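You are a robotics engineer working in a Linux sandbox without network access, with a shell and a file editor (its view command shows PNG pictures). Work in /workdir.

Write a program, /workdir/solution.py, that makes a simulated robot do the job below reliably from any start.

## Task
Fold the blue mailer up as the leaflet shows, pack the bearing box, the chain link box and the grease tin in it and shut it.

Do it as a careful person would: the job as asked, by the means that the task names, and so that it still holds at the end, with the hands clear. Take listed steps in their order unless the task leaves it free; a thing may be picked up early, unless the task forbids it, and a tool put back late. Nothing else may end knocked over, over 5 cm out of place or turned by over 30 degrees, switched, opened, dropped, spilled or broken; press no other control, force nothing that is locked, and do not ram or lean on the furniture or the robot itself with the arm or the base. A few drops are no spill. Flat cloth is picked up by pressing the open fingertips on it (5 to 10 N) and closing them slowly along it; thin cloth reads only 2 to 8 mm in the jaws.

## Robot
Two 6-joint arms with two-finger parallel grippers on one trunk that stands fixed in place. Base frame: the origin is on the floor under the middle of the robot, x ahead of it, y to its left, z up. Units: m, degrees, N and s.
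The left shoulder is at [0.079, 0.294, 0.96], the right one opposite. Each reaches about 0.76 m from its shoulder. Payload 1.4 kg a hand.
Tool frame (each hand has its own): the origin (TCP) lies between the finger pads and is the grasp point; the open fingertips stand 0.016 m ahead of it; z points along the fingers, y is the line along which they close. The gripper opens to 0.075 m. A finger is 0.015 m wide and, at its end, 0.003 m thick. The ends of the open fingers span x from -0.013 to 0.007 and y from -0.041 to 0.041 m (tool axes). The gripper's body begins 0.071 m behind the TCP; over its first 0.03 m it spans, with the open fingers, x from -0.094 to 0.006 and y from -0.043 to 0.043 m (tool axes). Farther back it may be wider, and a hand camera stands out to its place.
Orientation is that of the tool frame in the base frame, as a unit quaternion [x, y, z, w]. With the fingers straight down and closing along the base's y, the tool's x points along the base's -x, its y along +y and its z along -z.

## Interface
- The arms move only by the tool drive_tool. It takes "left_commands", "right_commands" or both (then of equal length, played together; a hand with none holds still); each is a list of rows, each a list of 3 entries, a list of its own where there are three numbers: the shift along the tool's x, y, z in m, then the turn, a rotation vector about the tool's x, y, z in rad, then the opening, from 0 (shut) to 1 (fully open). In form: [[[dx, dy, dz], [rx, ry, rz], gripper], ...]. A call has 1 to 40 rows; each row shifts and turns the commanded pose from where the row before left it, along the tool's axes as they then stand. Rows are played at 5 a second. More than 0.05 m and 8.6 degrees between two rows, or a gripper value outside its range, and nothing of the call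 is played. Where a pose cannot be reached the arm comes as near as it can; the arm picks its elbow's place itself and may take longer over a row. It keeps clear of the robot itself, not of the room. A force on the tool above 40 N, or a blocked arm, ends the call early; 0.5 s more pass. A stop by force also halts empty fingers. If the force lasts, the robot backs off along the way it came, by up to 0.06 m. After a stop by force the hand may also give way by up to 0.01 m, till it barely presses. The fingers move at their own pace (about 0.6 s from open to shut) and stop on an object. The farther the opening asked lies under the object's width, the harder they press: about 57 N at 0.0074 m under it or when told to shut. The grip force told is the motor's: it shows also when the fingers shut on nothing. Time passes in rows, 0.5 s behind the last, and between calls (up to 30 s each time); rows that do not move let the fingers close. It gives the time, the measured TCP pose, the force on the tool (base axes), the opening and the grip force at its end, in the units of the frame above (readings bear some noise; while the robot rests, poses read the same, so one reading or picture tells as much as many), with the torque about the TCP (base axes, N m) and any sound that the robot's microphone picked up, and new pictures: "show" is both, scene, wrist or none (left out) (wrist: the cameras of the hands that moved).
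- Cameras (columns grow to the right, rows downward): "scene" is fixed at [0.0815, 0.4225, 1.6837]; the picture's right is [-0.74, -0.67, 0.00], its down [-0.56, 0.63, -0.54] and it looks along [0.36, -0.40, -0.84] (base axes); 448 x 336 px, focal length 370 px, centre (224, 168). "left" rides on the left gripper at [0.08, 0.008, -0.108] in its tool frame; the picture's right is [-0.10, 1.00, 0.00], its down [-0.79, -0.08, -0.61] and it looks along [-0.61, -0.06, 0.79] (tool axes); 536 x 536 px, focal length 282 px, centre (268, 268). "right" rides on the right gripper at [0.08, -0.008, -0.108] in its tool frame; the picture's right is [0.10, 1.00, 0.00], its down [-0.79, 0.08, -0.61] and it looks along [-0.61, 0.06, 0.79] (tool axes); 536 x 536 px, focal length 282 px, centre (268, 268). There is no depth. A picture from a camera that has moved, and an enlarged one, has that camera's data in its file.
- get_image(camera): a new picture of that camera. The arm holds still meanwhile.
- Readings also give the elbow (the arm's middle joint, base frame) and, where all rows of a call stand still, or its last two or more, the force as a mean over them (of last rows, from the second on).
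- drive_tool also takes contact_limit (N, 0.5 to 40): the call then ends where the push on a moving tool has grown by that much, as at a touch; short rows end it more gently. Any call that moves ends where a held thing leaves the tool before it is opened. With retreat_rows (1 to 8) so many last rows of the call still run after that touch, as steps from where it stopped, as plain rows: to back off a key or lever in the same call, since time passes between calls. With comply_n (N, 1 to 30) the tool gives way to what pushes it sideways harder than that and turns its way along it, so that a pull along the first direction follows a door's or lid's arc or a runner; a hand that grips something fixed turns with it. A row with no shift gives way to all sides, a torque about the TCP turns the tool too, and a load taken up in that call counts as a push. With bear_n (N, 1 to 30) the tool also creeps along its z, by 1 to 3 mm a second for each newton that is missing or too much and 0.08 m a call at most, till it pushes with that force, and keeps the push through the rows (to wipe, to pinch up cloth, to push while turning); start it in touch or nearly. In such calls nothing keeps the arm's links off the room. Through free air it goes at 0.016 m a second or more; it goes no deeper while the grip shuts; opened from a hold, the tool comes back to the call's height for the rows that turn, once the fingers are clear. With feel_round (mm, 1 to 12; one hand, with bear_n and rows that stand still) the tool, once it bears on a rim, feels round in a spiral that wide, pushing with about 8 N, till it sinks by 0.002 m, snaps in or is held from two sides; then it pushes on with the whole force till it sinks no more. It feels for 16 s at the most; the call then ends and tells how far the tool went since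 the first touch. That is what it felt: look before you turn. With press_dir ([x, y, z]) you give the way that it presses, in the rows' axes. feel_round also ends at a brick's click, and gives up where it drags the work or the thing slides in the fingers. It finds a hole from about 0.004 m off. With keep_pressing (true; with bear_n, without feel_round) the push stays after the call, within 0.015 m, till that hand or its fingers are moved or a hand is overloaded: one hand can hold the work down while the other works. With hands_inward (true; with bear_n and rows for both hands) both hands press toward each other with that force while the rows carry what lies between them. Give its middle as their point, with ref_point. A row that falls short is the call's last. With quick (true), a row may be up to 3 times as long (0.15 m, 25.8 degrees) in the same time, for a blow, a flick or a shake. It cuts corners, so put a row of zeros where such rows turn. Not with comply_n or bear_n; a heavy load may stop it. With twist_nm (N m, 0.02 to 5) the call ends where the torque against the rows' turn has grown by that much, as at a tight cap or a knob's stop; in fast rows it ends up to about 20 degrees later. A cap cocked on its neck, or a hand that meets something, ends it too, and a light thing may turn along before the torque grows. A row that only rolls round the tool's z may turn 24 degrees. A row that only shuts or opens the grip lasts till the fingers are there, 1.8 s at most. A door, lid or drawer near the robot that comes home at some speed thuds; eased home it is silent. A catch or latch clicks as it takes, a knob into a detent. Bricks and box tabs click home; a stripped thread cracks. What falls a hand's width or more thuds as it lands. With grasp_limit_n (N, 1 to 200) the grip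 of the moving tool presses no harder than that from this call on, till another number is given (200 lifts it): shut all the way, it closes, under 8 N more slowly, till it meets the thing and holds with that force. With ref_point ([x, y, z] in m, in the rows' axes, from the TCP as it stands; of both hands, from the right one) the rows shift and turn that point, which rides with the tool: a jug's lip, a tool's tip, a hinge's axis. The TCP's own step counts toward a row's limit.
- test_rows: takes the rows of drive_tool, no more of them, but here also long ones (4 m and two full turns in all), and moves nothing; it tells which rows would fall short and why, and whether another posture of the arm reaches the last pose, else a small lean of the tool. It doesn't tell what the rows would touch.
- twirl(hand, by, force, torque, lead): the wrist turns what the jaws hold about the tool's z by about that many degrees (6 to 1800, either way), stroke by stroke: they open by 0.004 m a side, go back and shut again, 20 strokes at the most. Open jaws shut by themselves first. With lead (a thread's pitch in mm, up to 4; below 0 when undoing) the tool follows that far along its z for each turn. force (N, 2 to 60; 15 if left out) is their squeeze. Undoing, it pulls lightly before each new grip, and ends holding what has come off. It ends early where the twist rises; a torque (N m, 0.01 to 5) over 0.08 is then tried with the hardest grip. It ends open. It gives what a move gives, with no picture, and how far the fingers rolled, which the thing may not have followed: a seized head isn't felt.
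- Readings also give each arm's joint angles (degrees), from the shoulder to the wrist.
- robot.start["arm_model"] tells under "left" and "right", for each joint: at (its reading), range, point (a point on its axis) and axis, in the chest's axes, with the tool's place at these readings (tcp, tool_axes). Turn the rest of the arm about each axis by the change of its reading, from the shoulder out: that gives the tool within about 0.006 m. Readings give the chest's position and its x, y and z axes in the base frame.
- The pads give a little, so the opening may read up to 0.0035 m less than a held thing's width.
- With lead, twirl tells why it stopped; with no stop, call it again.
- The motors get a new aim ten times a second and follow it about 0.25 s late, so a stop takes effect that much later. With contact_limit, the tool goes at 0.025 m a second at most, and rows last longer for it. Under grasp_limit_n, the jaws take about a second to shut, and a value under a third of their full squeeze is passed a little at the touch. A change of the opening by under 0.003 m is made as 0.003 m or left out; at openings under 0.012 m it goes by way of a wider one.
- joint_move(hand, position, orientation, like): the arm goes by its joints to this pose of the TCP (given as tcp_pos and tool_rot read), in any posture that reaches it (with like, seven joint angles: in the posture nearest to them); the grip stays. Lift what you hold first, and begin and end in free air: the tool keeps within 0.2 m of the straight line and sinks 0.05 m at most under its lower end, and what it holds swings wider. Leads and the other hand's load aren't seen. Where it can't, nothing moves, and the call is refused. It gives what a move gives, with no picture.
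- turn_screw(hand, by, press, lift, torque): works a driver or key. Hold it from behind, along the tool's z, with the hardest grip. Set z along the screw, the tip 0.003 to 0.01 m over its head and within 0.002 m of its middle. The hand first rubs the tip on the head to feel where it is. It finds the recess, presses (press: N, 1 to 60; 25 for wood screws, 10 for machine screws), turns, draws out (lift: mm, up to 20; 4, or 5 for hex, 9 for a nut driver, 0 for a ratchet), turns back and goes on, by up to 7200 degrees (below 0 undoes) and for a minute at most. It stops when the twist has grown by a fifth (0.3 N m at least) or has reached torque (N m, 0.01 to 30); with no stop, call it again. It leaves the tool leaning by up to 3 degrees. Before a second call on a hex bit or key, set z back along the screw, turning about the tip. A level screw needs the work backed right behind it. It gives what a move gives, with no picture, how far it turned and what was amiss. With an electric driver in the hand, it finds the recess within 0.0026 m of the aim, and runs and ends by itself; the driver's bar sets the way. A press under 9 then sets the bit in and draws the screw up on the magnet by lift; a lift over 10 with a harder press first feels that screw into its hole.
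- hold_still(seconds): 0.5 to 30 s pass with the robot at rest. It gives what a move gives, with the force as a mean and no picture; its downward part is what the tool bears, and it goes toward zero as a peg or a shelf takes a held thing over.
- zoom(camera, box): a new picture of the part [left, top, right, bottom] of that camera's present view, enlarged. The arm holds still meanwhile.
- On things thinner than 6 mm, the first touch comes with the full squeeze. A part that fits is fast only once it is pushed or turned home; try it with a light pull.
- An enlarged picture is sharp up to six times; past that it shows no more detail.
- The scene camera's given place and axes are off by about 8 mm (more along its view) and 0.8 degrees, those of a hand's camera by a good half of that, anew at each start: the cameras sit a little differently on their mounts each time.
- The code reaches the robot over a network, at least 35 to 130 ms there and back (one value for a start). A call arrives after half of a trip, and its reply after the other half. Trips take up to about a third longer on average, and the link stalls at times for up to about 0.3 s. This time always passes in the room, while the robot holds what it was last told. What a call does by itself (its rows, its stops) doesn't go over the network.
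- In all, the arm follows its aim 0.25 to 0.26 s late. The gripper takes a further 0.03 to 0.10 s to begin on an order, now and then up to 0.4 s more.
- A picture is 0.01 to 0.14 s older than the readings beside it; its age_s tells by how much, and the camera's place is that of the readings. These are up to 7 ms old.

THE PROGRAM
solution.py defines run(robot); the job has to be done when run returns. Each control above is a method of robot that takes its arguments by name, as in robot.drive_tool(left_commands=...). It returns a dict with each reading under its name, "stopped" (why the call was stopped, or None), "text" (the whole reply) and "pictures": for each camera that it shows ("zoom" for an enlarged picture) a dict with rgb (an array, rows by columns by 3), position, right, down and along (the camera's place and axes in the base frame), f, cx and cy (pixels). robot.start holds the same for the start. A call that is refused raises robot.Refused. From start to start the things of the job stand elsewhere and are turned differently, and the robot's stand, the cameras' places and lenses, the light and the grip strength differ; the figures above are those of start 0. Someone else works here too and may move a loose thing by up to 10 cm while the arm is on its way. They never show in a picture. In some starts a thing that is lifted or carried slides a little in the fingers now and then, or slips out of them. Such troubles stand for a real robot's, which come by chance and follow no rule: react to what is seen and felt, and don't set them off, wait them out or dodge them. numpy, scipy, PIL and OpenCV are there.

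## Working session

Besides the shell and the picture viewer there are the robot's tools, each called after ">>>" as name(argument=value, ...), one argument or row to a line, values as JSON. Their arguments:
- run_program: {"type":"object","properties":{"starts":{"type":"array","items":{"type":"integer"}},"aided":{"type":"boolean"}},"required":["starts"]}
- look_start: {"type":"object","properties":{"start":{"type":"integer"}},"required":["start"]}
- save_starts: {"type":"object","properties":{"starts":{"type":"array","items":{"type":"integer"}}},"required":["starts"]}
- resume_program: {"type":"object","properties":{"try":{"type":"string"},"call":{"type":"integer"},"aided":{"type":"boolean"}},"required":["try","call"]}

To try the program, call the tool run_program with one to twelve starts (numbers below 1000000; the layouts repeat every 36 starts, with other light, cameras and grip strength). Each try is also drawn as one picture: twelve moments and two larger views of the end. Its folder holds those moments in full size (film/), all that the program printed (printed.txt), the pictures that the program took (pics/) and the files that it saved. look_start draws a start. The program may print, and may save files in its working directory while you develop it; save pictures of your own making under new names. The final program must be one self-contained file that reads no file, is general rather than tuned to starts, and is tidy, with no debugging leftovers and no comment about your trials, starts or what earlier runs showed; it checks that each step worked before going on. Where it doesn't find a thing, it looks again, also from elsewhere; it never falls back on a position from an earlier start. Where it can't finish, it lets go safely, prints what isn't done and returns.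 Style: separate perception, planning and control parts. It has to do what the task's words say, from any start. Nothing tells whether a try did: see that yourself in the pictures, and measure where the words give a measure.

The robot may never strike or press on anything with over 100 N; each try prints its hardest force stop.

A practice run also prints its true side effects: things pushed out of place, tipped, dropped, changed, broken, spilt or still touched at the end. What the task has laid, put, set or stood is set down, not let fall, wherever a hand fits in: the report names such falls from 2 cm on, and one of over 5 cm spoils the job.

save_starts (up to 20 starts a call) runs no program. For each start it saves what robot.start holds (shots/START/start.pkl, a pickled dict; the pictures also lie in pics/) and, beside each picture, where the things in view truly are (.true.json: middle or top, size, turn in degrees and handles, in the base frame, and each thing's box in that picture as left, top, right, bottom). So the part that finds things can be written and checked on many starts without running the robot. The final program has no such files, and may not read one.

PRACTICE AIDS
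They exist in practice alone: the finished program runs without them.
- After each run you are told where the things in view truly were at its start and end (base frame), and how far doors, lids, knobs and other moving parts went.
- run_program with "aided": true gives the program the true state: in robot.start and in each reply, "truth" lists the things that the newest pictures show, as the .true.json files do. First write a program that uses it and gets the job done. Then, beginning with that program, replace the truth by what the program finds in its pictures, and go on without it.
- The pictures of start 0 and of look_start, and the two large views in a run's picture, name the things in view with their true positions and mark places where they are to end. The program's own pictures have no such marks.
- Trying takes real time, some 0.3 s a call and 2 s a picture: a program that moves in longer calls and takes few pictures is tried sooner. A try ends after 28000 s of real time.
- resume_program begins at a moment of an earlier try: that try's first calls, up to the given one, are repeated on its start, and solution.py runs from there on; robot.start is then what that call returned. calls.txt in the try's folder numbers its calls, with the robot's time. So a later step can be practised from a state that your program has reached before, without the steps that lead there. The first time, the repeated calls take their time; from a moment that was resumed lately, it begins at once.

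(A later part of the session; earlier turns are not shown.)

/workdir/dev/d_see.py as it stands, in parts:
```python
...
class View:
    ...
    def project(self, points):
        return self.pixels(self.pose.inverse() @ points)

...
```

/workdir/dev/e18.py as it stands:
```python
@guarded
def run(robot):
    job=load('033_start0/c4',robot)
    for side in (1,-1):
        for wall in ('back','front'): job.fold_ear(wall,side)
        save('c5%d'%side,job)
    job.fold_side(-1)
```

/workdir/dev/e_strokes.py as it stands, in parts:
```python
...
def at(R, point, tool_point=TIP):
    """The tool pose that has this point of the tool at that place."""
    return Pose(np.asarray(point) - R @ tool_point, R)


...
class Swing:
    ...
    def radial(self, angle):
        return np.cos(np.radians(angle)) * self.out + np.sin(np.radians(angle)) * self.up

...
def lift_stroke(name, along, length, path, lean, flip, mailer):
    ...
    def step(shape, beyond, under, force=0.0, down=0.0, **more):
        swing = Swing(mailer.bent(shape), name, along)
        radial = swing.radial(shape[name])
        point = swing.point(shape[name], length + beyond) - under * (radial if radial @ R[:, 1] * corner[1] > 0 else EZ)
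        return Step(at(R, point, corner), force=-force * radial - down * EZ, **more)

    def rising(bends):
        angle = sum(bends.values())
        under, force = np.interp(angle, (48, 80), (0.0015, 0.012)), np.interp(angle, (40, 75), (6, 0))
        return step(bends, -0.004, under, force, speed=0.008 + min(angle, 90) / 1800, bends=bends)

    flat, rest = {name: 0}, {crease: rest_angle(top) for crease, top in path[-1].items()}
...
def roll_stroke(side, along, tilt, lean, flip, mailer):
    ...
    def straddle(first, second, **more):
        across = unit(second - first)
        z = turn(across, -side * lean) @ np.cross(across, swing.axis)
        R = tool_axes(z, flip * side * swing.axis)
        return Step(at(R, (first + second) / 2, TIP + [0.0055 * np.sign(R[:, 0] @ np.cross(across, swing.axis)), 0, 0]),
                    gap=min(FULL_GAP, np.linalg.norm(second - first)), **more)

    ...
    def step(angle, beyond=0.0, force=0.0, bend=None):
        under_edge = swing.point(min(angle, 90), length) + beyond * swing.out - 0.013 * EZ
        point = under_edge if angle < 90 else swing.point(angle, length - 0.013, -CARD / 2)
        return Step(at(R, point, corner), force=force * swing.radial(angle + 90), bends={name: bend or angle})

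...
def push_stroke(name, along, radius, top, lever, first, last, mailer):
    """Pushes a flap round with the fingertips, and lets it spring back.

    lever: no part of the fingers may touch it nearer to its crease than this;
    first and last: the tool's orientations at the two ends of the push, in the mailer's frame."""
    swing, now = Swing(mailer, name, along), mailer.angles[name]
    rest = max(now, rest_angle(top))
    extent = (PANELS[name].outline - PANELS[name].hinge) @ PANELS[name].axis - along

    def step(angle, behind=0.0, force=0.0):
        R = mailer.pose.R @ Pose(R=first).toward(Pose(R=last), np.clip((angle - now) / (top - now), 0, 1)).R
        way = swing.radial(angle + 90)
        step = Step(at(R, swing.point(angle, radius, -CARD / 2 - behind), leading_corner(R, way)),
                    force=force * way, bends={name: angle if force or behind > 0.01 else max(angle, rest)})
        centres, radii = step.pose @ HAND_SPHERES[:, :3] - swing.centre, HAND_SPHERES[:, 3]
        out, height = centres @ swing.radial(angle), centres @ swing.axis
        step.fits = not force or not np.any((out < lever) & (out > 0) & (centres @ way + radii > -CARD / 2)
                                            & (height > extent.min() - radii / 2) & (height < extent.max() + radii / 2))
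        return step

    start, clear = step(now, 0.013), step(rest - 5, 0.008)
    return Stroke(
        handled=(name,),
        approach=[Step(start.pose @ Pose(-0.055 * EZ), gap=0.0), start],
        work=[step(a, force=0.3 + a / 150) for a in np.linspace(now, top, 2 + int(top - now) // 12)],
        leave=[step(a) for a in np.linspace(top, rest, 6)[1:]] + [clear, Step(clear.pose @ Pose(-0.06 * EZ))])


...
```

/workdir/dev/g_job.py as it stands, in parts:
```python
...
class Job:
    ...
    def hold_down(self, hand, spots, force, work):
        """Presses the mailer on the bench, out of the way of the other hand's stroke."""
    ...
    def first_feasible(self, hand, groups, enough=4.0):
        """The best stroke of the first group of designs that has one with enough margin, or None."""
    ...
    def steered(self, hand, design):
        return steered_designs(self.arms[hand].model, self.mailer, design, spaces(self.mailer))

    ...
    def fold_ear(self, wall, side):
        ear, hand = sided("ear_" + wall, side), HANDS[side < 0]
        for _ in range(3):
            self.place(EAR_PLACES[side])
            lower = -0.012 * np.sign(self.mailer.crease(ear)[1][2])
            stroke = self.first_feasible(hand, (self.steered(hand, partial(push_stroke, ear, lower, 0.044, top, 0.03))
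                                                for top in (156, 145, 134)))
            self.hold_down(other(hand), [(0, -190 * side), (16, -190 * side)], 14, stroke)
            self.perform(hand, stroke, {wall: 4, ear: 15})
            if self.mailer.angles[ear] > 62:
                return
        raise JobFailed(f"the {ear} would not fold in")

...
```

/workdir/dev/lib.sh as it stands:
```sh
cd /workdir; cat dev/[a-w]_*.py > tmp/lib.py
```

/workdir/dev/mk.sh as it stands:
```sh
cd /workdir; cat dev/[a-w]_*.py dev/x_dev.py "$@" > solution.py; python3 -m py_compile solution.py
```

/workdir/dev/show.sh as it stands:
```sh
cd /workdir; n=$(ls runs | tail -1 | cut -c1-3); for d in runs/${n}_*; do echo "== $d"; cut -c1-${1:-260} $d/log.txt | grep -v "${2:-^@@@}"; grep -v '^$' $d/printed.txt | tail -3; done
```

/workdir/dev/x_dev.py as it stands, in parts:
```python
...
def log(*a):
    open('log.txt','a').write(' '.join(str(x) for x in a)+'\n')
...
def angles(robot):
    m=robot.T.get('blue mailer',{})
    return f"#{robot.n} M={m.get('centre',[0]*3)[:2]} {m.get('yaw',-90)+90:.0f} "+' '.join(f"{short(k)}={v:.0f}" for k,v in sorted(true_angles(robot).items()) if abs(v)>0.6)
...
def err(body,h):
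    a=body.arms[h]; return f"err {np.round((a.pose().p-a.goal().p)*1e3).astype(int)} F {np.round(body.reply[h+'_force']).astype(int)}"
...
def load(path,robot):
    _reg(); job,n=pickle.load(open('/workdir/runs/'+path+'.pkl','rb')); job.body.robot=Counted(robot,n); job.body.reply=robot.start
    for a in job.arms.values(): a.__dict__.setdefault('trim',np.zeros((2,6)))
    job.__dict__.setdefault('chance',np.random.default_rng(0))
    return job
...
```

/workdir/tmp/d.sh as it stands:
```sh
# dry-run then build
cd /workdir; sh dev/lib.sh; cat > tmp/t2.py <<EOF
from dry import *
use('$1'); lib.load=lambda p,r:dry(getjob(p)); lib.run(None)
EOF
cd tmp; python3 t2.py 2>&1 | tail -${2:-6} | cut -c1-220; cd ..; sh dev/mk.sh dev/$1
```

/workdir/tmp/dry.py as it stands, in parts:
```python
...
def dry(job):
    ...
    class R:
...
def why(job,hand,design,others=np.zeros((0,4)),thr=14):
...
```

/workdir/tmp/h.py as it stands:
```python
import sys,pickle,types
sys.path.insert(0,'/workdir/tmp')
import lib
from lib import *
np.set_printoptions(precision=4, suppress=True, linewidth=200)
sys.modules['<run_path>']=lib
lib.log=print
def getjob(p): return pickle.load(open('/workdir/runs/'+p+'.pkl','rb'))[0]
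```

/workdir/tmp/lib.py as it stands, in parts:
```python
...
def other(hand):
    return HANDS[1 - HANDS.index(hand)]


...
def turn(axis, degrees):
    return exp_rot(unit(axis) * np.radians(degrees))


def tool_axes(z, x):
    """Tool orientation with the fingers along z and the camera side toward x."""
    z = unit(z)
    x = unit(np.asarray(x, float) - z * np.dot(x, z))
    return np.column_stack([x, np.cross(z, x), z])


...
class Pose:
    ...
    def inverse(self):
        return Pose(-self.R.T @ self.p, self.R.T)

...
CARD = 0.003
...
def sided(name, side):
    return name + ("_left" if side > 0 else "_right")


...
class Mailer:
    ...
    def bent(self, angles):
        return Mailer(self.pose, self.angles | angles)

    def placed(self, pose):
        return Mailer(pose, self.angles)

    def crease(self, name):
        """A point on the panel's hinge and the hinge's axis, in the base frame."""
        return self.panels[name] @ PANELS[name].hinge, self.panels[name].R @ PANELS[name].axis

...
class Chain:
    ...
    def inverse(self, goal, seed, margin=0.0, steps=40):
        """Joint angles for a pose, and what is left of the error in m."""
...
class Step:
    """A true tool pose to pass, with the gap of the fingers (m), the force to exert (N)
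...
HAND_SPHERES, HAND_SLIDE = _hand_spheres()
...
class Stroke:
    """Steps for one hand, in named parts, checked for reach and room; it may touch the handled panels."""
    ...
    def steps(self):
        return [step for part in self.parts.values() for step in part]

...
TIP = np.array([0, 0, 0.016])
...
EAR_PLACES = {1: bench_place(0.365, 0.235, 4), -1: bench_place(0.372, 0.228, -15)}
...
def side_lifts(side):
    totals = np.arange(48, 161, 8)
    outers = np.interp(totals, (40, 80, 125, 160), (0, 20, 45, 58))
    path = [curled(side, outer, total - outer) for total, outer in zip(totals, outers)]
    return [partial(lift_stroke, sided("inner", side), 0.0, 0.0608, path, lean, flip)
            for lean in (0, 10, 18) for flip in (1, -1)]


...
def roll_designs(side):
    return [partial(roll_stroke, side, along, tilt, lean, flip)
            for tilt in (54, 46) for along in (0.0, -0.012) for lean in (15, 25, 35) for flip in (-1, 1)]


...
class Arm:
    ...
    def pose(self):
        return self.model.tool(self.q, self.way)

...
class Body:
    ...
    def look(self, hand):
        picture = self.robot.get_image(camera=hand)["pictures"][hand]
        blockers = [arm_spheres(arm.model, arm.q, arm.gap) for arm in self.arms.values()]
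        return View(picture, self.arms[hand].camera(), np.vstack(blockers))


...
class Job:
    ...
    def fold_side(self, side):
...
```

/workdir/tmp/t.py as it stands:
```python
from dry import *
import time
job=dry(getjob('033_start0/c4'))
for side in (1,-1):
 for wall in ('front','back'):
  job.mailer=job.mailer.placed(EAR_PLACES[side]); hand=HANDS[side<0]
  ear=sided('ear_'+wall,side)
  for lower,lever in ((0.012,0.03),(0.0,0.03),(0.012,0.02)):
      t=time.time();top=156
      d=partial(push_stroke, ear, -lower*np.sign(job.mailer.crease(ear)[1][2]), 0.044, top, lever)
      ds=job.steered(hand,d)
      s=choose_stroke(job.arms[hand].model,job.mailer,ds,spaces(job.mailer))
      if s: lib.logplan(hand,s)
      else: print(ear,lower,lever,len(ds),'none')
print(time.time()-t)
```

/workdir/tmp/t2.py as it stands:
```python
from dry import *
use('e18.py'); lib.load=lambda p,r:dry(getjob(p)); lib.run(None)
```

>>> resume_program(
  try="033_start0",
  call=180,
  aided=true,
)

```text
start 0: the program ran to its end; ended at 545 s after 51 calls; force stops 0; side effects: spares mailer right inner is still touched; picture: runs/034_start0/film.png
truly, at the start (base frame, m): blue mailer middle [0.488, 0.246, 0.741], turned -85.0 degrees; bearing box middle [0.511, -0.099, 0.752], turned -27.0 degrees; blue mailer inside top [0.492, 0.246, 0.743], turned -85.0 degrees; chain link box middle [0.473, -0.162, 0.752], turned -34.0 degrees; grease tin middle [0.436, -0.224, 0.753], turned -31.0 degrees; blue mailer front wall middle [0.401, 0.238, 0.741], turned to 0.0 degrees (shut 90.0, open 0.0); blue mailer right front ear middle [0.412, 0.124, 0.741], turned to -0.0 degrees (shut 90.0, open 0.0); blue mailer left front ear middle [0.392, 0.353, 0.741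], turned to -0.0 degrees (shut 90.0, open 0.0); blue mailer right outer wall middle [0.499, 0.121, 0.741], turned to -0.0 degrees (shut 90.0, open 0.0); blue mailer right wall top middle [0.502, 0.087, 0.741], turned to 0.0 degrees (shut 90.0, open 0.0); blue mailer left outer wall middle [0.477, 0.37, 0.741], turned to -0.0 degrees (shut 90.0, open 0.0); blue mailer right inner wall middle [0.505, 0.053, 0.741], turned to 0.0 degrees (shut 90.0, open 0.0); blue mailer back wall middle [0.576, 0.254, 0.741], turned to -0.0 degrees (shut 90.0, open 0.0); blue mailer left wall top middle [0.474, 0.405, 0.741], turned to 0.0 degrees (shut 90.0, open 0.0); blue mailer right back ear middle [0.584, 0.139, 0.741], turned to 0.0 degrees (shut 90.0, open 0.0); blue mailer left inner wall middle [0.471, 0.439, 0.741], turned to 0.0 degrees (shut 90.0, open 0.0)
truly, at the end (base frame, m): blue mailer middle [0.38, 0.239, 0.742], turned -87.0 degrees; blue mailer inside top [0.384, 0.239, 0.744], turned -87.0 degrees; blue mailer right inner wall middle [0.392, 0.045, 0.741], turned to 0.8 degrees (shut 90.0, open 0.0); blue mailer right wall top middle [0.39, 0.079, 0.742], turned to 0.6 degrees (shut 90.0, open 0.0); blue mailer right outer wall middle [0.388, 0.114, 0.742], turned to -2.0 degrees (shut 90.0, open 0.0); blue mailer left front ear middle [0.309, 0.35, 0.77], turned to -5.6 degrees (shut 90.0, open 0.0); blue mailer right front ear middle [0.325, 0.121, 0.773], turned to -1.0 degrees (shut 90.0, open 0.0); blue mailer left outer wall middle [0.373, 0.364, 0.742], turned to 0.5 degrees (shut 90.0, open 0.0); blue mailer left wall top middle [0.371, 0.398, 0.742], turned to -0.1 degrees (shut 90.0, open 0.0); blue mailer right back ear middle [0.469, 0.129,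 0.761], turned to -7.5 degrees (shut 90.0, open 0.0); blue mailer left back ear middle [0.453, 0.359, 0.76], turned to -2.2 degrees (shut 90.0, open 0.0); blue mailer left inner wall middle [0.369, 0.433, 0.742], turned to 0.1 degrees (shut 90.0, open 0.0); blue mailer front wall middle [0.318, 0.235, 0.773], turned to 78.7 degrees (shut 90.0, open 0.0); blue mailer left lid wing middle [0.519, 0.353, 0.819], turned to 0.0 degrees (shut 90.0, open 0.0); blue mailer back wall middle [0.461, 0.244, 0.763], turned to 40.9 degrees (shut 90.0, open 0.0); blue mailer right lid wing middle [0.532, 0.143, 0.821], turned to -0.8 degrees (shut 90.0, open 0.0)
truly, parts that move: blue mailer front wall turns from 90 (shut) to 0 (open) degrees: 0 at the start, 0 to 142.2 on the way, 78.7 at the end; blue mailer right front ear turns from 90 (shut) to 0 (open) degrees: -0 at the start, -8.5 to 1.3 on the way, -1 at the end; blue mailer left front ear turns from 90 (shut) to 0 (open) degrees: -0 at the start, -25.4 to 98.7 on the way, -5.6 at the end; blue mailer right outer wall turns from 90 (shut) to 0 (open) degrees: -0 at the start, -4.1 to 0.1 on the way, -2 at the end; blue mailer right wall top turns from 90 (shut) to 0 (open) degrees: 0 at the start, -0.2 to 1.3 on the way, 0.6 at the end; blue mailer left outer wall turns from 90 (shut) to 0 (open) degrees: -0 at the start, -0 to 1.1 on the way, 0.5 at the end; blue mailer right inner wall turns from 90 (shut) to 0 (open) degrees: 0 at the start, 0 to 1.8 on the way, 0.8 at the end; blue mailer back wall turns from 90 (shut) to 0 (open) degrees: -0 at the start, -0 to 80.9 on the way, 40.9 at the end
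```

```bash
cd /workdir; sh dev/show.sh 200 'settle\|press_stroke\|^hold'
```

```text
== runs/034_start0
      #181 M=[0.43, 0.235, 0.742] -4.0 t0
  see#185 [0.422 0.232] -4.8 s0.86/254 
      #188 M=[0.383, 0.235, 0.742] 1.0 t0
  see#190 [0.372 0.233] 0.6 s0.81/186 
      #191 M=[0.376, 0.238, 0.742] 4.0 t0
  see#193 [0.368 0.235] 3.8 s0.80/204 back=72(75) 
plan left push_stroke ear_back_left -0.012 0.044 156 0.03 z[ 0.5 0 -0.9] x[-0 -1 -0.] z[ 0.4 -0.3 -0.9] x[-0.1 -1  0.2] m28
  see#200 [0.369 0.236] 3.6 s0.95/101 
      #201 ebL=-15
      #202 ebL=-18
      #203 ebL=-6
    work err [5 1 1] F [-2 -1  2]
  see#206 [0.368 0.236] 3.5 s0.86/240 back=75 ebL=-6 
plan left push_stroke ear_back_left -0.012 0.044 156 0.03 z[ 0.5 0 -0.9] x[-0 -1 -0.] z[ 0.4 -0.3 -0.9] x[-0.1 -1  0.2] m18
      #210 back=74
  see#212 [0.368 0.235] 3.8 s0.94/106 
      #213 back=66 ebL=-30
      #215 ebL=-6
    work err [4 0 2] F [-2  0  1]
  see#218 [0.368 0.236] 3.9 s0.84/188 back=66 ebL=-7 ebR=-9(-12) 
plan left push_stroke ear_back_left -0.012 0.044 156 0.03 z[ 0.5 0 -0.9] x[-0 -1 -0.] z[ 0.4 -0.3 -0.9] x[-0.1 -1  0.2] m28
  see#224 [0.369 0.235] 3.8 s0.93/105 ebR=-9(-12) 
      #225 back=30 ebL=-9 ebR=-5
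      #226 back=26 ebL=-3 M=[0.38, 0.239, 0.743] 3.0 t0
      #228 back=41
    work err [4 3 1] F [-2  0  2]
  see#231 [0.372 0.235] 2.8 s0.68/274 back=48(41) ebL=42(-2) ebR=-10(-8) 
EXC JobFailed('the ear_back_left would not fold in') [('fold_ear', 1761)]
```

```bash
cd /workdir; python3 - <<'E'
p='dev/e_strokes.py'; s=open(p).read()
a=s.index("        centres, radii = step.pose @ HAND_SPHERES"); b=s.index("        return step\n",a)
s=s[:a]+'''        centres, radii = step.pose @ HAND_SPHERES[:, :3] - swing.centre, HAND_SPHERES[:, 3]
        out, height = centres @ swing.radial(angle), centres @ swing.axis
        facing = (out > 0) & (out < radius + 0.012) & (height > extent.min() - radii / 2) & (height < extent.max() + radii / 2)
        allowed = np.where(out < lever, 0.0, 0.004) - behind / 2
        step.fits = not np.any(facing & (centres @ way + radii + CARD / 2 > allowed))
'''+s[b:]
s=s.replace("""    start, clear = step(now, 0.013), step(rest - 5, 0.008)
    return Stroke(
        handled=(name,),""","""    start, clear = step(now, 0.013), step(rest - 5, 0.008)
    return Stroke(
        handled=(name,),""")
open(p,'w').write(s)
E
cd tmp; sh ../dev/lib.sh; time python3 t.py
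```

```text
plan left push_stroke ear_front_left 0.012 0.044 156 0.03 z[ 0.3 -0.6 -0.7] x[-0.2 -0.8 0.6] z[-0 -0.7 -0.7] x[-0.5 -0.6 0.6] m20
plan left push_stroke ear_front_left 0.0 0.044 156 0.03 z[ 0.3 -0.6 -0.7] x[-0.2 -0.8 0.6] z[-0 -0.7 -0.7] x[-0.5 -0.6 0.6] m22
plan left push_stroke ear_front_left 0.012 0.044 156 0.02 z[ 0.3 -0.6 -0.7] x[-0.2 -0.8 0.6] z[-0 -0.7 -0.7] x[-0.5 -0.6 0.6] m20
plan left push_stroke ear_back_left -0.012 0.044 156 0.03 z[-0 -0.7 -0.7] x[ 0.5 -0.6 0.6] z[ 0.3 -0.6 -0.7] x[ 0.3 -0.7 0.7] m15
plan left push_stroke ear_back_left -0.0 0.044 156 0.03 z[-0 -0.7 -0.7] x[ 0.5 -0.6 0.6] z[ 0.1 -0.8 -0.6] x[ 0.6 -0.4 0.7] m14
plan left push_stroke ear_back_left -0.012 0.044 156 0.02 z[-0 -0.7 -0.7] x[ 0.5 -0.6 0.6] z[ 0.3 -0.6 -0.7] x[ 0.3 -0.7 0.7] m15
ear_front_right 0.012 0.03 0 none
plan right push_stroke ear_front_right -0.0 0.044 156 0.03 z[ 0.1 0.2 -1 ] x[ 0.5 -0.9 -0.1] z[-0.1 0.8 -0.6] x[ 0.6 -0.4 -0.7] m10
ear_front_right 0.012 0.02 0 none
plan right push_stroke ear_back_right 0.012 0.044 156 0.03 z[-0.1 0.8 -0.6] x[-0.8 -0.4 -0.4] z[ 0.6 0.5 -0.6] x[-0.8 0.5 -0.4] m17
plan right push_stroke ear_back_right 0.0 0.044 156 0.03 z[-0.1 0.8 -0.6] x[-1 -0.2 0 ] z[ 0.6 0.5 -0.6] x[-0.8 0.5 -0.4] m14
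plan right push_stroke ear_back_right 0.012 0.044 156 0.02 z[-0.1 0.8 -0.6] x[-0.8 -0.4 -0.4] z[ 0.6 0.5 -0.6] x[-0.8 0.5 -0.4] m17
3.702975034713745
real	0m35.415s
user	0m35.380s
sys	0m0.068s
```

```bash
cd /workdir; python3 - <<'E'
p='dev/g_job.py'; s=open(p).read()
a=s.index("            lower = -0.012"); b=s.index("            self.hold_down(other(hand), [(0, -190 * side)")
s=s[:a]+'''            down = -np.sign(self.mailer.crease(ear)[1][2])
            stroke = self.first_feasible(hand, (
                self.steered(hand, partial(push_stroke, ear, down * lower, 0.044, top, 0.03))
                for lower, top in ((0.012, 156), (0.0, 156), (0.0, 145), (-0.005, 134))))
'''+s[b:]
open(p,'w').write(s)
E
sh dev/mk.sh dev/e18.py
cat > tmp/t.py <<'E'
from dry import *
job=dry(getjob('033_start0/c4'))
job.mailer=job.mailer.bent({sided('ear_'+w,s):80 for w in ('front','back') for s in (1,-1)})
job.mailer=job.mailer.placed(EAR_PLACES[-1])
for d in side_lifts(-1):
    d.args_=d.args
    dd=lambda m,d=d:d(m); dd.args=d.args[-2:]
    why(job,'right',dd)
E
cd tmp; sh ../dev/lib.sh; python3 t.py | cut -c1-600
```

```text
(0, 1) approach0:j5=10 touch0:room[1,5,-19]=11 work9:j5=11 work17:j5=12 work20:j5=13 work24:j3=10 work25:j3=6 work26:IK[61, 75, 14, 91, 89, -104] work27:IK[61, 77, 14, 91, 89, -104] work28:IK[62, 79, 14, 91, 89, -104] work29:IK[62, 80, 14, 91, 89, -104] leave0:IK[61, 76, 14, 91, 89, -104] leave1:j3=9
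(0, -1) approach1:room[-16,-2,1]=10 touch0:room[-10,-3,-8]=8 touch2:wing_rightlink0=11 touch2:room[-31,-5,-19]=11 work0:room[-31,-5,-19]=12 work1:wing_rightlink0=13 work21:j3=11 work22:j3=5 work23:IK[51, 76, 14, 91, 90, 66] work24:IK[51, 78, 14, 91, 90, 67] work25:IK[52, 80, 14, 91, 90, 67] work26:IK[52, 81, 14, 91, 90, 68] work27:IK[52, 83, 14, 91, 90, 68] work28:IK[53, 84, 14, 91, 90, 68] work29:IK[53, 85, 14, 91, 90, 69] leave0:IK[52, 82, 14, 91, 90, 68] leave2:j3=7 leave5:j3=12
(10, 1) approach0:j5=14 approach1:room[4,2,1]=14 touch0:room[-15,5,-19]=11 touch1:room[-15,5,-19]=10 work25:j3=14 work26:j2=9 work27:j2=3 work28:IK[64, 78, 14, 88, 99, -100] work29:IK[64, 79, 14, 88, 99, -100]
(10, -1) approach1:room[-9,-2,1]=11 touch0:room[-9,-2,1]=10 touch1:room[-10,-3,-8]=10 work23:j2=9 work24:IK[54, 75, 14, 88, 99, 69] work25:IK[54, 77, 14, 89, 99, 70] work26:IK[55, 78, 14, 90, 99, 70] work27:IK[55, 80, 14, 91, 99, 70] work28:IK[55, 81, 14, 91, 99, 71] work29:IK[55, 83, 14, 91, 99, 71] leave0:IK[55, 79, 14, 91, 99, 70] leave1:IK[54, 74, 14, 89, 99, 69]
(18, 1) touch0:room[-15,5,-19]=10 touch1:room[-15,5,-19]=9 work26:j2=14 work27:j2=10 work28:j2=4 work29:IK[67, 79, 14, 85, 107, -97]
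(18, -1) approach1:room[-10,-2,8]=12 touch0:room[-16,-2,1]=10 work24:j2=10 work25:j2=2 work26:IK[57, 76, 14, 87, 107, 73] work27:IK[58, 78, 14, 87, 107, 73] work28:IK[58, 79, 14, 88, 107, 73] work29:IK[58, 81, 14, 88, 107, 73] leave0:IK[58, 77, 14, 88, 107, 73] leave1:j2=9
```

>>> resume_program(
  try="033_start0",
  call=180,
  aided=true,
)

```text
start 0: the program ran to its end; ended at 569 s after 65 calls; force stops 0; side effects: none; picture: runs/035_start0/film.png
truly, at the start (base frame, m): blue mailer middle [0.488, 0.246, 0.741], turned -85.0 degrees; bearing box middle [0.511, -0.099, 0.752], turned -27.0 degrees; blue mailer inside top [0.492, 0.246, 0.743], turned -85.0 degrees; chain link box middle [0.473, -0.162, 0.752], turned -34.0 degrees; grease tin middle [0.436, -0.224, 0.753], turned -31.0 degrees; blue mailer front wall middle [0.401, 0.238, 0.741], turned to 0.0 degrees (shut 90.0, open 0.0); blue mailer right front ear middle [0.412, 0.124, 0.741], turned to -0.0 degrees (shut 90.0, open 0.0); blue mailer left front ear middle [0.392, 0.353, 0.741], turned to -0.0 degrees (shut 90.0, open 0.0); blue mailer right outer wall middle [0.499, 0.121, 0.741], turned to -0.0 degrees (shut 90.0, open 0.0); blue mailer right wall top middle [0.502, 0.087, 0.741], turned to 0.0 degrees (shut 90.0, open 0.0); blue mailer left outer wall middle [0.477, 0.37, 0.741], turned to -0.0 degrees (shut 90.0, open 0.0); blue mailer right inner wall middle [0.505, 0.053, 0.741], turned to 0.0 degrees (shut 90.0, open 0.0); blue mailer back wall middle [0.576, 0.254, 0.741], turned to -0.0 degrees (shut 90.0, open 0.0); blue mailer left wall top middle [0.474, 0.405, 0.741], turned to 0.0 degrees (shut 90.0, open 0.0); blue mailer right back ear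 middle [0.584, 0.139, 0.741], turned to 0.0 degrees (shut 90.0, open 0.0); blue mailer left inner wall middle [0.471, 0.439, 0.741], turned to 0.0 degrees (shut 90.0, open 0.0)
truly, at the end (base frame, m): blue mailer middle [0.38, 0.23, 0.742], turned -103.0 degrees; bearing box middle [0.511, -0.099, 0.752], turned -27.0 degrees; blue mailer inside top [0.384, 0.229, 0.743], turned -103.0 degrees; blue mailer right inner wall middle [0.336, 0.04, 0.741], turned to 0.1 degrees (shut 90.0, open 0.0); blue mailer left inner wall middle [0.424, 0.419, 0.742], turned to 0.1 degrees (shut 90.0, open 0.0); blue mailer left wall top middle [0.417, 0.385, 0.742], turned to -0.1 degrees (shut 90.0, open 0.0); blue mailer right wall top middle [0.344, 0.074, 0.742], turned to 0.2 degrees (shut 90.0, open 0.0); blue mailer left outer wall middle [0.409, 0.351, 0.742], turned to 0.1 degrees (shut 90.0, open 0.0); blue mailer right outer wall middle [0.352, 0.108, 0.742], turned to -0.4 degrees (shut 90.0, open 0.0); blue mailer left back ear middle [0.445, 0.309, 0.779], turned to 85.9 degrees (shut 90.0, open 0.0); blue mailer right front ear middle [0.289, 0.133, 0.77], turned to -1.0 degrees (shut 90.0, open 0.0); blue mailer right back ear middle [0.425, 0.102, 0.768], turned to -12.2 degrees (shut 90.0, open 0.0); blue mailer left front ear middle [0.36, 0.33, 0.778], turned to 81.9 degrees (shut 90.0, open 0.0); blue mailer left lid wing middle [0.504, 0.309, 0.851], turned to -0.3 degrees (shut 90.0, open 0.0); blue mailer right lid wing middle [0.456, 0.104, 0.851], turned to -0.7 degrees (shut 90.0, open 0.0); blue mailer back wall middle [0.447, 0.214, 0.771], turned to 67.4 degrees (shut 90.0, open 0.0)
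truly, parts that move: blue mailer front wall turns from 90 (shut) to 0 (open) degrees: 0 at the start, 0 to 79.1 on the way, 71 at the end; blue mailer right front ear turns from 90 (shut) to 0 (open) degrees: -0 at the start, -1.1 to -0 on the way, -1 at the end; blue mailer left front ear turns from 90 (shut) to 0 (open) degrees: -0 at the start, -5.6 to 159.2 on the way, 81.9 at the end; blue mailer right outer wall turns from 90 (shut) to 0 (open) degrees: -0 at the start, -0.5 to -0 on the way, -0.4 at the end; blue mailer right wall top turns from 90 (shut) to 0 (open) degrees: 0 at the start, -0.2 to 0.3 on the way, 0.2 at the end; blue mailer left outer wall turns from 90 (shut) to 0 (open) degrees: -0 at the start, -0 to 0.1 on the way, 0.1 at the end; blue mailer right inner wall turns from 90 (shut) to 0 (open) degrees: 0 at the start, 0 to 0.2 on the way, 0.1 at the end; blue mailer back wall turns from 90 (shut) to 0 (open) degrees: -0 at the start, -0 to 77 on the way, 67.4 at the end
```

```bash
cd /workdir; sh dev/show.sh 200 'settle\|press_stroke\|^hold'
```

```text
== runs/035_start0
      #181 M=[0.43, 0.235, 0.742] -4.0 t0
  see#185 [0.423 0.232] -4.8 s0.87/255 
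      #188 M=[0.38, 0.234, 0.742] 2.0 t0
  see#190 [0.369 0.233] 1.5 s0.79/196 
      #191 M=[0.376, 0.237, 0.742] 4.0 t0
  see#193 [0.368 0.234] 3.7 s0.77/202 
plan left push_stroke ear_back_left -0.012 0.044 156 0.03 z[ 0.1 -0.8 -0.6] x[-0.9 0.1 -0.4] z[ 0.1 -0.8 -0.6] x[-0.1 0.6 -0.8] m11
      #196 back=74
  see#200 [0.369 0.236] 4.2 s0.96/228 
      #202 back=67 ebL=156
    work err [4 0 0] F [-2 -1  1]
      #203 ebL=80
  see#205 [0.369 0.235] 4.4 s0.82/232 back=67 ebL=28(80) 
plan left push_stroke ear_back_left -0.012 0.044 156 0.03 z[-0 -0.5 -0.9] x[ 0.5 -0.8 0.4] z[-0 -0.7 -0.7] x[ 0.5 -0.6 0.6] m22
  see#211 [0.369 0.235] 4.3 s0.84/114 ebL=29(80) 
      #213 ebL=159
    work err [ 3  0 -1] F [-3 -1  1]
      #214 ebL=86
  see#216 [0.368 0.236] 4.0 s0.94/265 back=66 ebL=86 
plan left push_stroke ear_front_left 0.012 0.044 156 0.03 z[ 0.3 -0.6 -0.7] x[-0.2 -0.8 0.6] z[-0 -0.7 -0.7] x[-0.5 -0.6 0.6] m20
  see#222 [0.37  0.235] 4.7 s0.93/167 
      #224 efL=159 front=71
    work err [-4 -3 -1] F [ 2  2 -2]
      #225 efL=82
  see#227 [0.368 0.236] 4.0 s0.94/256 front=72 efL=83 
CHECKPOINT c51 227 t 541.2
  see#232 [0.369 0.236] 3.9 s0.95/228 
      #235 M=[0.383, 0.229, 0.742] -12.0 t0
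  see#237 [0.374 0.227] -13.0 s0.91/148 
  see#240 [0.373 0.228] -13.5 s0.88/144 
  see#243 [0.372 0.228] -14.3 s0.86/145 
EXC JobFailed('the right hand has no room to work') [('fold_ear', 1756), ('first_feasible', 1725)]
```

```bash
cd /workdir; cat > dev/e19.py <<'E'
@guarded
def run(robot):
    job=load('035_start0/c51',robot)
    job.fold_side(1)
E
sh tmp/d.sh e19.py 8
```

```text
    use('e19.py'); lib.load=lambda p,r:dry(getjob(p)); lib.run(None)
                                                       ~~~~~~~^^^^^^
  File "<string>", line 4, in run
  File "/workdir/tmp/lib.py", line 1775, in fold_side
    stroke = self.first_feasible(hand, [roll_designs(side)])
  File "/workdir/tmp/lib.py", line 1725, in first_feasible
    raise JobFailed(f"the {hand} hand has no room to work")
lib.JobFailed: the left hand has no room to work
```

```bash
cd /workdir; cat > tmp/t.py <<'E'
from dry import *
job=dry(getjob('035_start0/c51'))
s=job.first_feasible('left',[side_lifts(1)])
job.mailer=job.mailer.bent([st.bends for st in s.steps() if st.bends][-1]); print(job.mailer.angles)
for d in roll_designs(1)[:6]:
    why(job,'left',d,thr=8)
s=roll_designs(1)[0](job.mailer)
for st in s.steps()[::2]: print((job.mailer.pose.inverse()@(st.pose@TIP)*1e3).round(), st.pose.R[:,2].round(2), st.gap and round(st.gap*1e3))
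E
cd tmp; python3 t.py | cut -c1-500
```

```text
plan left lift_stroke inner_left 0.0 0.061 0 -1 m17
{'front': np.float64(71.99041450496264), 'back': np.float64(65.22340718697129), 'lid': np.float64(0.4961917502388644), 'tuck': 0.0, 'ear_back_left': np.float64(86.09933036625318), 'ear_front_left': np.float64(82.63201911945018), 'outer_left': np.float64(27.36), 'top_left': np.float64(23.369999999999997), 'inner_left': np.float64(23.369999999999997), 'wing_left': 0.0, 'ear_back_right': np.float64(-11.46367355453951), 'ear_front_right': np.float64(-1.5008262188029786), 'outer_right': 0.0, 'top_rig
(1, 0.0, 54, 15, -1) approach0:IK[31, 123, 14, 93, 162, 118] approach1:IK[23, 113, 14, 92, 171, 125] lift0:IK[20, 123, 14, 92, 173, 125] lift2:IK[21, 123, 14, 92, 172, 125] lift3:IK[22, 123, 14, 92, 170, 125] lift4:IK[23, 120, 14, 92, 171, 125] lift5:IK[24, 115, 14, 92, 170, 125] lift6:IK[25, 108, 14, 92, 171, 125] lift7:IK[26, 104, 14, 92, 171, 125] lift8:IK[27, 99, 14, 92, 171, 125] work0:IK[26, 101, 14, 92, 171, 125] work1:IK[25, 104, 14, 92, 174, 125] work2:IK[23, 113, 14, 92, 176, 125] work
(1, 0.0, 54, 15, 1) approach0:IK[47, 88, 123, -54, 186, 125] approach1:IK[35, 85, 127, -50, 186, 125] lift0:IK[30, 82, 131, -44, 186, 125] lift1:IK[31, 81, 132, -45, 186, 125] lift2:IK[32, 79, 133, -46, 186, 125] lift3:IK[33, 78, 133, -47, 186, 125] lift4:IK[34, 77, 133, -48, 186, 125] lift5:IK[35, 75, 133, -48, 186, 125] lift6:IK[37, 72, 132, -42, 186, 125] lift7:IK[38, 70, 133, -40, 186, 125] lift8:IK[40, 70, 133, -40, 186, 125] work0:IK[39, 72, 132, -39, 186, 125] work1:IK[39, 81, 128, -46, 1
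(1, 0.0, 54, 25, -1) approach0:IK[34, 115, 14, 92, 168, 124] approach1:IK[25, 123, 14, 92, 178, 125] lift0:IK[24, 79, 107, 8, 186, -1] lift1:IK[25, 78, 108, 8, 186, -1] lift2:IK[25, 76, 108, 8, 186, -2] lift3:IK[26, 75, 109, 8, 186, -3] lift4:IK[27, 74, 109, 8, 186, -4] lift5:IK[28, 74, 109, 8, 186, -5] lift6:IK[29, 74, 109, 7, 186, -6] lift7:IK[30, 72, 110, 3, 186, -11] lift8:IK[32, 72, 109, 3, 186, -12] work0:IK[31, 74, 109, 3, 186, -11] work1:IK[31, 78, 107, 3, 186, -13] work2:IK[30, 83, 104,
(1, 0.0, 54, 25, 1) approach0:IK[48, 87, 131, -57, 186, 125] approach1:IK[36, 83, 135, -42, 186, 125] lift0:IK[31, 78, 139, -25, 186, 125] lift1:IK[31, 77, 140, -26, 186, 125] lift2:IK[32, 75, 140, -28, 186, 125] lift3:IK[33, 74, 141, -29, 186, 125] lift4:IK[34, 73, 141, -31, 186, 125] lift5:IK[35, 72, 141, -34, 186, 125] lift6:IK[36, 71, 141, -36, 186, 125] lift7:IK[38, 71, 140, -39, 186, 125] lift8:IK[39, 71, 139, -41, 186, 125] work0:IK[38, 73, 138, -39, 186, 125] work1:IK[39, 78, 136, -34, 1
(1, 0.0, 54, 35, -1) approach0:IK[39, 86, 119, -43, 186, -38] approach1:IK[31, 82, 109, 15, 186, 7] lift0:IK[26, 78, 111, 15, 186, 7] lift1:IK[26, 77, 112, 15, 186, 6] lift2:IK[27, 76, 113, 15, 186, 6] lift3:IK[28, 74, 114, 15, 186, 5] lift4:IK[29, 73, 114, 15, 186, 4] lift5:IK[30, 72, 114, 15, 186, 2] lift6:IK[31, 71, 114, 14, 186, 1] lift7:IK[32, 71, 114, 14, 186, 0] lift8:IK[33, 71, 113, 14, 186, -1] work0:IK[33, 73, 112, 15, 186, 0] work1:IK[32, 78, 110, 15, 186, -3] work2:IK[32, 82, 108, 15
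(1, 0.0, 54, 35, 1) approach0:IK[49, 91, 138, -65, 186, 125] approach1:IK[37, 79, 144, -21, 186, 125] lift0:IK[31, 71, 147, 2, 186, 125] lift1:IK[32, 70, 147, 1, 186, 125] lift2:IK[32, 68, 148, -1, 186, 125] lift3:IK[33, 67, 148, -3, 186, 125] lift4:IK[34, 66, 148, -5, 186, 125] lift5:IK[35, 65, 148, -8, 186, 125] lift6:IK[37, 65, 147, -12, 186, 125] lift7:IK[38, 65, 147, -15, 186, 125] lift8:IK[39, 65, 146, -19, 186, 125] work0:IK[39, 67, 145, -17, 186, 125] work1:IK[40, 72, 144, -16, 186, 125]
[-14.  59.   3.] [0.2  0.8  0.57] 75
[  5. 118.  45.] [0.2  0.8  0.57] 75
[  5. 111.  56.] [0.2  0.8  0.57] 75
[  5. 101.  68.] [0.2  0.8  0.57] 75
[ 5. 87. 75.] [0.2  0.8  0.57] 75
[ 5. 72. 78.] [0.2  0.8  0.57] 75
[ 5. 73. 69.] [0.21 0.7  0.68] 60
[ 5. 70. 61.] [0.22 0.49 0.84] 56
[ 5. 70. 53.] [0.24 0.23 0.94] 51
[ 5. 72. 40.] [0.25 0.18 0.95] 45
[ 5. 77. 30.] [0.25 0.15 0.96] 35
[ 5. 83. 24.] [0.25 0.12 0.96] 23
[ 5. 90. 22.] [0.26 0.02 0.97] 10
[ 5. 90. 22.] [0.26 0.02 0.97] 0.0
[ 5. 90. 22.] [0.26 0.02 0.97] None
[ 5. 90. 22.] [0.26 0.02 0.97] None
[ 5. 90. 22.] [0.26 0.02 0.97] 26
[-10.  90. -36.] [0.26 0.02 0.97] None
```

```bash
cd /workdir; python3 - <<'E'
p='dev/e_strokes.py'; s=open(p).read()
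s=s.replace("""        z = turn(across, -side * lean) @ np.cross(across, swing.axis)
        R = tool_axes(z, flip * side * swing.axis)
        return Step(at(R, (first + second) / 2, TIP + [0.0055 * np.sign(R[:, 0] @ np.cross(across, swing.axis)), 0, 0]),
""","""        down = np.cross(swing.axis, across)
        R = tool_axes(turn(across, side * lean) @ down, flip * side * swing.axis)
        return Step(at(R, (first + second) / 2, TIP + [0.0055 * np.sign(R[:, 0] @ down), 0, 0]),
""")
open(p,'w').write(s)
E
sh dev/lib.sh; cd tmp; python3 t.py | cut -c1-400 | tail -24
```

```text
(1, 0.0, 54, 15, -1) approach0:roomlink3=5
(1, 0.0, 54, 15, 1) approach0:IK[-50, 18, 127, 66, 44, -123] approach1:IK[-42, 21, 135, 49, 41, -123] lift0:IK[-38, 23, 138, 39, 40, -123] lift1:IK[-38, 22, 138, 39, 39, -123] lift2:IK[-37, 20, 138, 40, 39, -123] lift3:IK[-36, 19, 139, 40, 39, -123] lift4:IK[-35, 17, 140, 39, 38, -123] lift5:IK[-34, 16, 141, 38, 38, -123] lift6:IK[-33, 14, 142, 37, 38, -123] lift7:IK[-32, 14, 143, 35, 37, -123] li
(1, 0.0, 54, 25, -1) 
(1, 0.0, 54, 25, 1) approach0:IK[-53, 12, 140, 53, 39, -123] approach1:IK[-44, 17, 146, 30, 36, -123] lift0:IK[-40, 22, 149, 17, 35, -123] lift1:IK[-39, 20, 149, 17, 34, -123] lift2:IK[-39, 18, 150, 17, 34, -123] lift3:IK[-38, 16, 150, 17, 34, -123] lift4:IK[-37, 15, 151, 16, 34, -123] lift5:IK[-35, 13, 152, 15, 34, -123] lift6:IK[-34, 12, 153, 13, 34, -123] lift7:IK[-32, 11, 154, 10, 34, -123] li
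(1, 0.0, 54, 35, -1) approach0:room[88,0,-116]=-7
(1, 0.0, 54, 35, 1) approach0:IK[-57, 9, 152, 37, 33, -123] approach1:IK[-46, 18, 158, 4, 31, -123] lift0:IK[-41, 26, 159, -14, 31, -123] lift1:IK[-40, 24, 160, -14, 31, -123] lift2:IK[-39, 22, 160, -14, 31, -123] lift3:IK[-38, 20, 161, -15, 31, -123] lift4:IK[-37, 18, 162, -16, 32, -123] lift5:IK[-36, 17, 163, -18, 32, -123] lift6:IK[-34, 16, 164, -21, 33, -123] lift7:IK[-32, 15, 166, -25, 33, -1
[-14. 178.  89.] [ 0.31 -0.76 -0.57] 75
[  5. 120.  47.] [ 0.31 -0.76 -0.57] 75
[  5. 114.  58.] [ 0.31 -0.76 -0.57] 75
[  5. 103.  69.] [ 0.31 -0.76 -0.57] 75
[ 5. 89. 77.] [ 0.31 -0.76 -0.57] 75
[ 5. 74. 80.] [ 0.31 -0.76 -0.57] 75
[ 5. 75. 71.] [ 0.31 -0.66 -0.68] 60
[ 5. 71. 63.] [ 0.29 -0.45 -0.84] 56
[ 5. 70. 56.] [ 0.27 -0.2  -0.94] 51
[ 5. 73. 43.] [ 0.27 -0.14 -0.95] 45
[ 5. 77. 33.] [ 0.27 -0.12 -0.96] 35
[ 5. 83. 26.] [ 0.27 -0.09 -0.96] 23
[ 5. 90. 25.] [ 0.26  0.02 -0.97] 10
[ 5. 90. 25.] [ 0.26  0.02 -0.97] 0.0
[ 5. 90. 25.] [ 0.26  0.02 -0.97] None
[ 5. 90. 25.] [ 0.26  0.02 -0.97] None
[ 5. 90. 25.] [ 0.26  0.02 -0.97] 26
[-10.  90.  83.] [ 0.26  0.02 -0.97] None
```

```bash
cd /workdir; sh tmp/d.sh e19.py 8
```

```text
plan left lift_stroke inner_left 0.0 0.061 0 -1 m17
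hold right (array([ 0.  , -0.19,  0.  ]), (15, 0, 0)) 23.8
plan left roll_stroke 1 0.0 46 15 -1 m29
hold right (array([ 0.  , -0.19,  0.  ]), (15, 0, 0)) 23.8
```

>>> resume_program(
  try="035_start0",
  call=227,
  aided=true,
)

```text
start 0: the program ran to its end; ended at 586 s after 17 calls; force stops 0; side effects: spares mailer right inner is still touched; picture: runs/036_start0/film.png
truly, at the start (base frame, m): blue mailer middle [0.488, 0.246, 0.741], turned -85.0 degrees; bearing box middle [0.511, -0.099, 0.752], turned -27.0 degrees; blue mailer inside top [0.492, 0.246, 0.743], turned -85.0 degrees; chain link box middle [0.473, -0.162, 0.752], turned -34.0 degrees; grease tin middle [0.436, -0.224, 0.753], turned -31.0 degrees; blue mailer front wall middle [0.401, 0.238, 0.741], turned to 0.0 degrees (shut 90.0, open 0.0); blue mailer right front ear middle [0.412, 0.124, 0.741], turned to -0.0 degrees (shut 90.0, open 0.0); blue mailer left front ear middle [0.392, 0.353, 0.741], turned to -0.0 degrees (shut 90.0, open 0.0); blue mailer right outer wall middle [0.499, 0.121, 0.741], turned to -0.0 degrees (shut 90.0, open 0.0); blue mailer right wall top middle [0.502, 0.087, 0.741], turned to 0.0 degrees (shut 90.0, open 0.0); blue mailer left outer wall middle [0.477, 0.37, 0.741], turned to -0.0 degrees (shut 90.0, open 0.0); blue mailer right inner wall middle [0.505, 0.053, 0.741], turned to 0.0 degrees (shut 90.0, open 0.0); blue mailer back wall middle [0.576, 0.254, 0.741], turned to -0.0 degrees (shut 90.0, open 0.0); blue mailer left wall top middle [0.474, 0.405, 0.741], turned to 0.0 degrees (shut 90.0, open 0.0); blue mailer right back ear middle [0.584, 0.139, 0.741], turned to 0.0 degrees (shut 90.0, open 0.0);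 blue mailer left inner wall middle [0.471, 0.439, 0.741], turned to 0.0 degrees (shut 90.0, open 0.0)
truly, at the end (base frame, m): blue mailer middle [0.377, 0.239, 0.742], turned -85.0 degrees; grease tin middle [0.436, -0.224, 0.753], turned -31.0 degrees; blue mailer right inner wall middle [0.393, 0.045, 0.741], turned to 0.2 degrees (shut 90.0, open 0.0); blue mailer right wall top middle [0.39, 0.079, 0.741], turned to -0.1 degrees (shut 90.0, open 0.0); blue mailer right outer wall middle [0.387, 0.114, 0.742], turned to -0.1 degrees (shut 90.0, open 0.0); blue mailer right front ear middle [0.32, 0.119, 0.77], turned to -1.0 degrees (shut 90.0, open 0.0); blue mailer left front ear middle [0.327, 0.328, 0.778], turned to 81.9 degrees (shut 90.0, open 0.0); blue mailer right back ear middle [0.46, 0.131, 0.767], turned to -12.2 degrees (shut 90.0, open 0.0); blue mailer left back ear middle [0.415, 0.334, 0.779], turned to 85.9 degrees (shut 90.0, open 0.0); blue mailer left outer wall middle [0.367, 0.363, 0.742], turned to 0.4 degrees (shut 90.0, open 0.0); blue mailer left wall top middle [0.364, 0.398, 0.742], turned to -0.2 degrees (shut 90.0, open 0.0); blue mailer left lid wing middle [0.472, 0.352, 0.85], turned to -0.3 degrees (shut 90.0, open 0.0); blue mailer left inner wall middle [0.361, 0.432, 0.742], turned to -0.4 degrees (shut 90.0, open 0.0); blue mailer right lid wing middle [0.489, 0.142, 0.85], turned to -0.7 degrees (shut 90.0, open 0.0); blue mailer front wall middle [0.311, 0.233, 0.771], turned to 71.0 degrees (shut 90.0, open 0.0); blue mailer lid middle [0.48, 0.247, 0.85], turned to 0.3 degrees (shut 90.0, open 0.0)
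truly, parts that move: blue mailer front wall turns from 90 (shut) to 0 (open) degrees: 0 at the start, 0 to 79.1 on the way, 71 at the end; blue mailer right front ear turns from 90 (shut) to 0 (open) degrees: -0 at the start, -1.1 to -0 on the way, -1 at the end; blue mailer left front ear turns from 90 (shut) to 0 (open) degrees: -0 at the start, -5.6 to 159.2 on the way, 81.9 at the end; blue mailer right outer wall turns from 90 (shut) to 0 (open) degrees: -0 at the start, -0.5 to -0 on the way, -0.1 at the end; blue mailer right wall top turns from 90 (shut) to 0 (open) degrees: 0 at the start, -0.2 to 0.3 on the way, -0.1 at the end; blue mailer left outer wall turns from 90 (shut) to 0 (open) degrees: -0 at the start, -0 to 0.4 on the way, 0.4 at the end; blue mailer right inner wall turns from 90 (shut) to 0 (open) degrees: 0 at the start, 0 to 0.2 on the way, 0.2 at the end; blue mailer back wall turns from 90 (shut) to 0 (open) degrees: -0 at the start, -0 to 77 on the way, 66.3 at the end
```

```bash
cd /workdir; sh dev/show.sh 200 'settle\|press_stroke\|^hold'
```

```text
== runs/036_start0
plan left lift_stroke inner_left 0.0 0.061 0 -1 m17
      #228 M=[0.377, 0.239, 0.742] 5.0 t0
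  see#233 [0.37  0.236] 4.6 s0.96/99 
    touch err [-2  0  2] F [1 8 0]
    work err [ 1 -1  0] F [0 0 2]
  see#240 [0.368 0.236] 4.0 s0.91/277 outerL=-2(0) topL=19(-0) innerL=-16(-0) ['top_left', 'inner_left']
  see#242 [0.368 0.236] 4.1 s0.91/480 outerL=-2 topL=18(-0) innerL=-17(-0) ['top_left', 'inner_left']
  see#244 [0.368 0.235] 4.1 s0.89/731 outerL=-2 topL=18(-0) innerL=-16(-0) ['top_left', 'inner_left']
CHECKPOINT s244 244 t 586.0
EXC JobFailed('the left hand has no room to work') [('fold_side', 1775), ('first_feasible', 1725)]
```

```bash
cd /workdir/runs/036_start0; ls film pics | head -50; cat calls.txt | tail -18 | cut -c1-200
```

```text
film:
00_419s.png
01_443s.png
02_443s.png
03_472s.png
04_498s.png
05_498s.png
06_526s.png
07_526s.png
08_554s.png
09_586s.png
10_586s.png
11_586s.png

pics:
273_right.json
273_right.png
280_left.json
280_left.png
286_left.json
286_left.png
287_right.json
287_right.png
289_left.json
289_left.png
292_left.json
292_left.png
227 541.5 s get_image
228 545.0 s drive_tool
229 546.0 s drive_tool
230 548.4 s drive_tool
231 550.3 s drive_tool
232 554.5 s drive_tool
233 554.6 s get_image
234 556.9 s drive_tool
235 559.8 s drive_tool
236 568.4 s drive_tool
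237 570.0 s drive_tool
238 575.9 s drive_tool
239 576.0 s get_image
240 576.1 s get_image
241 580.6 s drive_tool
242 580.7 s get_image
243 586.0 s drive_tool
244 586.2 s get_image
```

```bash
cd /workdir; cat >> dev/x_dev.py <<'E'
def snap(job,hand,name,size=150):
    v=job.body.look(hand); a=job.arms[hand]
    u=v.project((a.pose()@TIP)[None])[0] if not isinstance(v.project((a.pose()@TIP)[None]),tuple) else v.project((a.pose()@TIP)[None])[0][0]
    x,y=int(u[0]),int(u[1]); im=np.pad(v.rgb,((size,size),(size,size),(0,0)))[y:y+2*size,x:x+2*size]
    cv2.imwrite(name+'.png',cv2.resize(im[...,::-1].astype('u1'),(400,400),interpolation=cv2.INTER_CUBIC))
    log('snap',name,angles(job.body.robot),'tip',np.round(job.mailer.pose.inverse()@(a.pose()@TIP)*1e3,1),err(job.body,hand))
E
grep -n "def project" -A8 dev/d_see.py; sed -n 1,40p dev/d_see.py
```

```text
29:    def project(self, points):
30-        return self.pixels(self.pose.inverse() @ points)
31-
32-    def shows(self, pixels, border=4):
33-        return np.all((pixels > border) & (pixels < self.size - border), -1)
34-
35-    def rays(self, pixels):
36-        """Rays through these pixels, in the camera's frame, each one unit deep."""
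37-        pixels = np.asarray(pixels, float)
# =============================================================================
# Perception
# =============================================================================

class View:
    """A picture with its lens; pose is the camera's place in the base frame."""

    def __init__(self, picture, pose=None, blockers=np.zeros((0, 4))):
        self.blockers = blockers
        self.rgb = np.asarray(picture["rgb"])
        self.f, self.centre = picture["f"], np.array([picture["cx"], picture["cy"]])
        self.size = np.array(self.rgb.shape[1::-1])
        self.pose = picture_pose(picture) if pose is None else pose
        self.smooth = cv2.GaussianBlur(self.rgb.astype("f4"), (0, 0), 0.7)
        r, g, b = np.moveaxis(self.smooth, -1, 0)
        self.blue = ((b - r > 0.3 * b + 4) & (b > g) & (b > 25)).astype("f4")
        self.chroma = b - r

    def taken_from(self, pose, blockers):
        """The same lens at another place, to work out what it would show."""
        view = copy(self)
        view.pose, view.blockers = pose, blockers
        return view

    def pixels(self, local):
        """Pixels of points given in the camera's frame."""
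        return self.centre + self.f * local[..., :2] / np.maximum(local[..., 2:], 1e-3)

    def project(self, points):
        return self.pixels(self.pose.inverse() @ points)

    def shows(self, pixels, border=4):
        return np.all((pixels > border) & (pixels < self.size - border), -1)

    def rays(self, pixels):
        """Rays through these pixels, in the camera's frame, each one unit deep."""
        pixels = np.asarray(pixels, float)
        return np.concatenate([(pixels - self.centre) / self.f, np.ones(pixels.shape[:-1] + (1,))], -1)

    def hidden(self, points):
```

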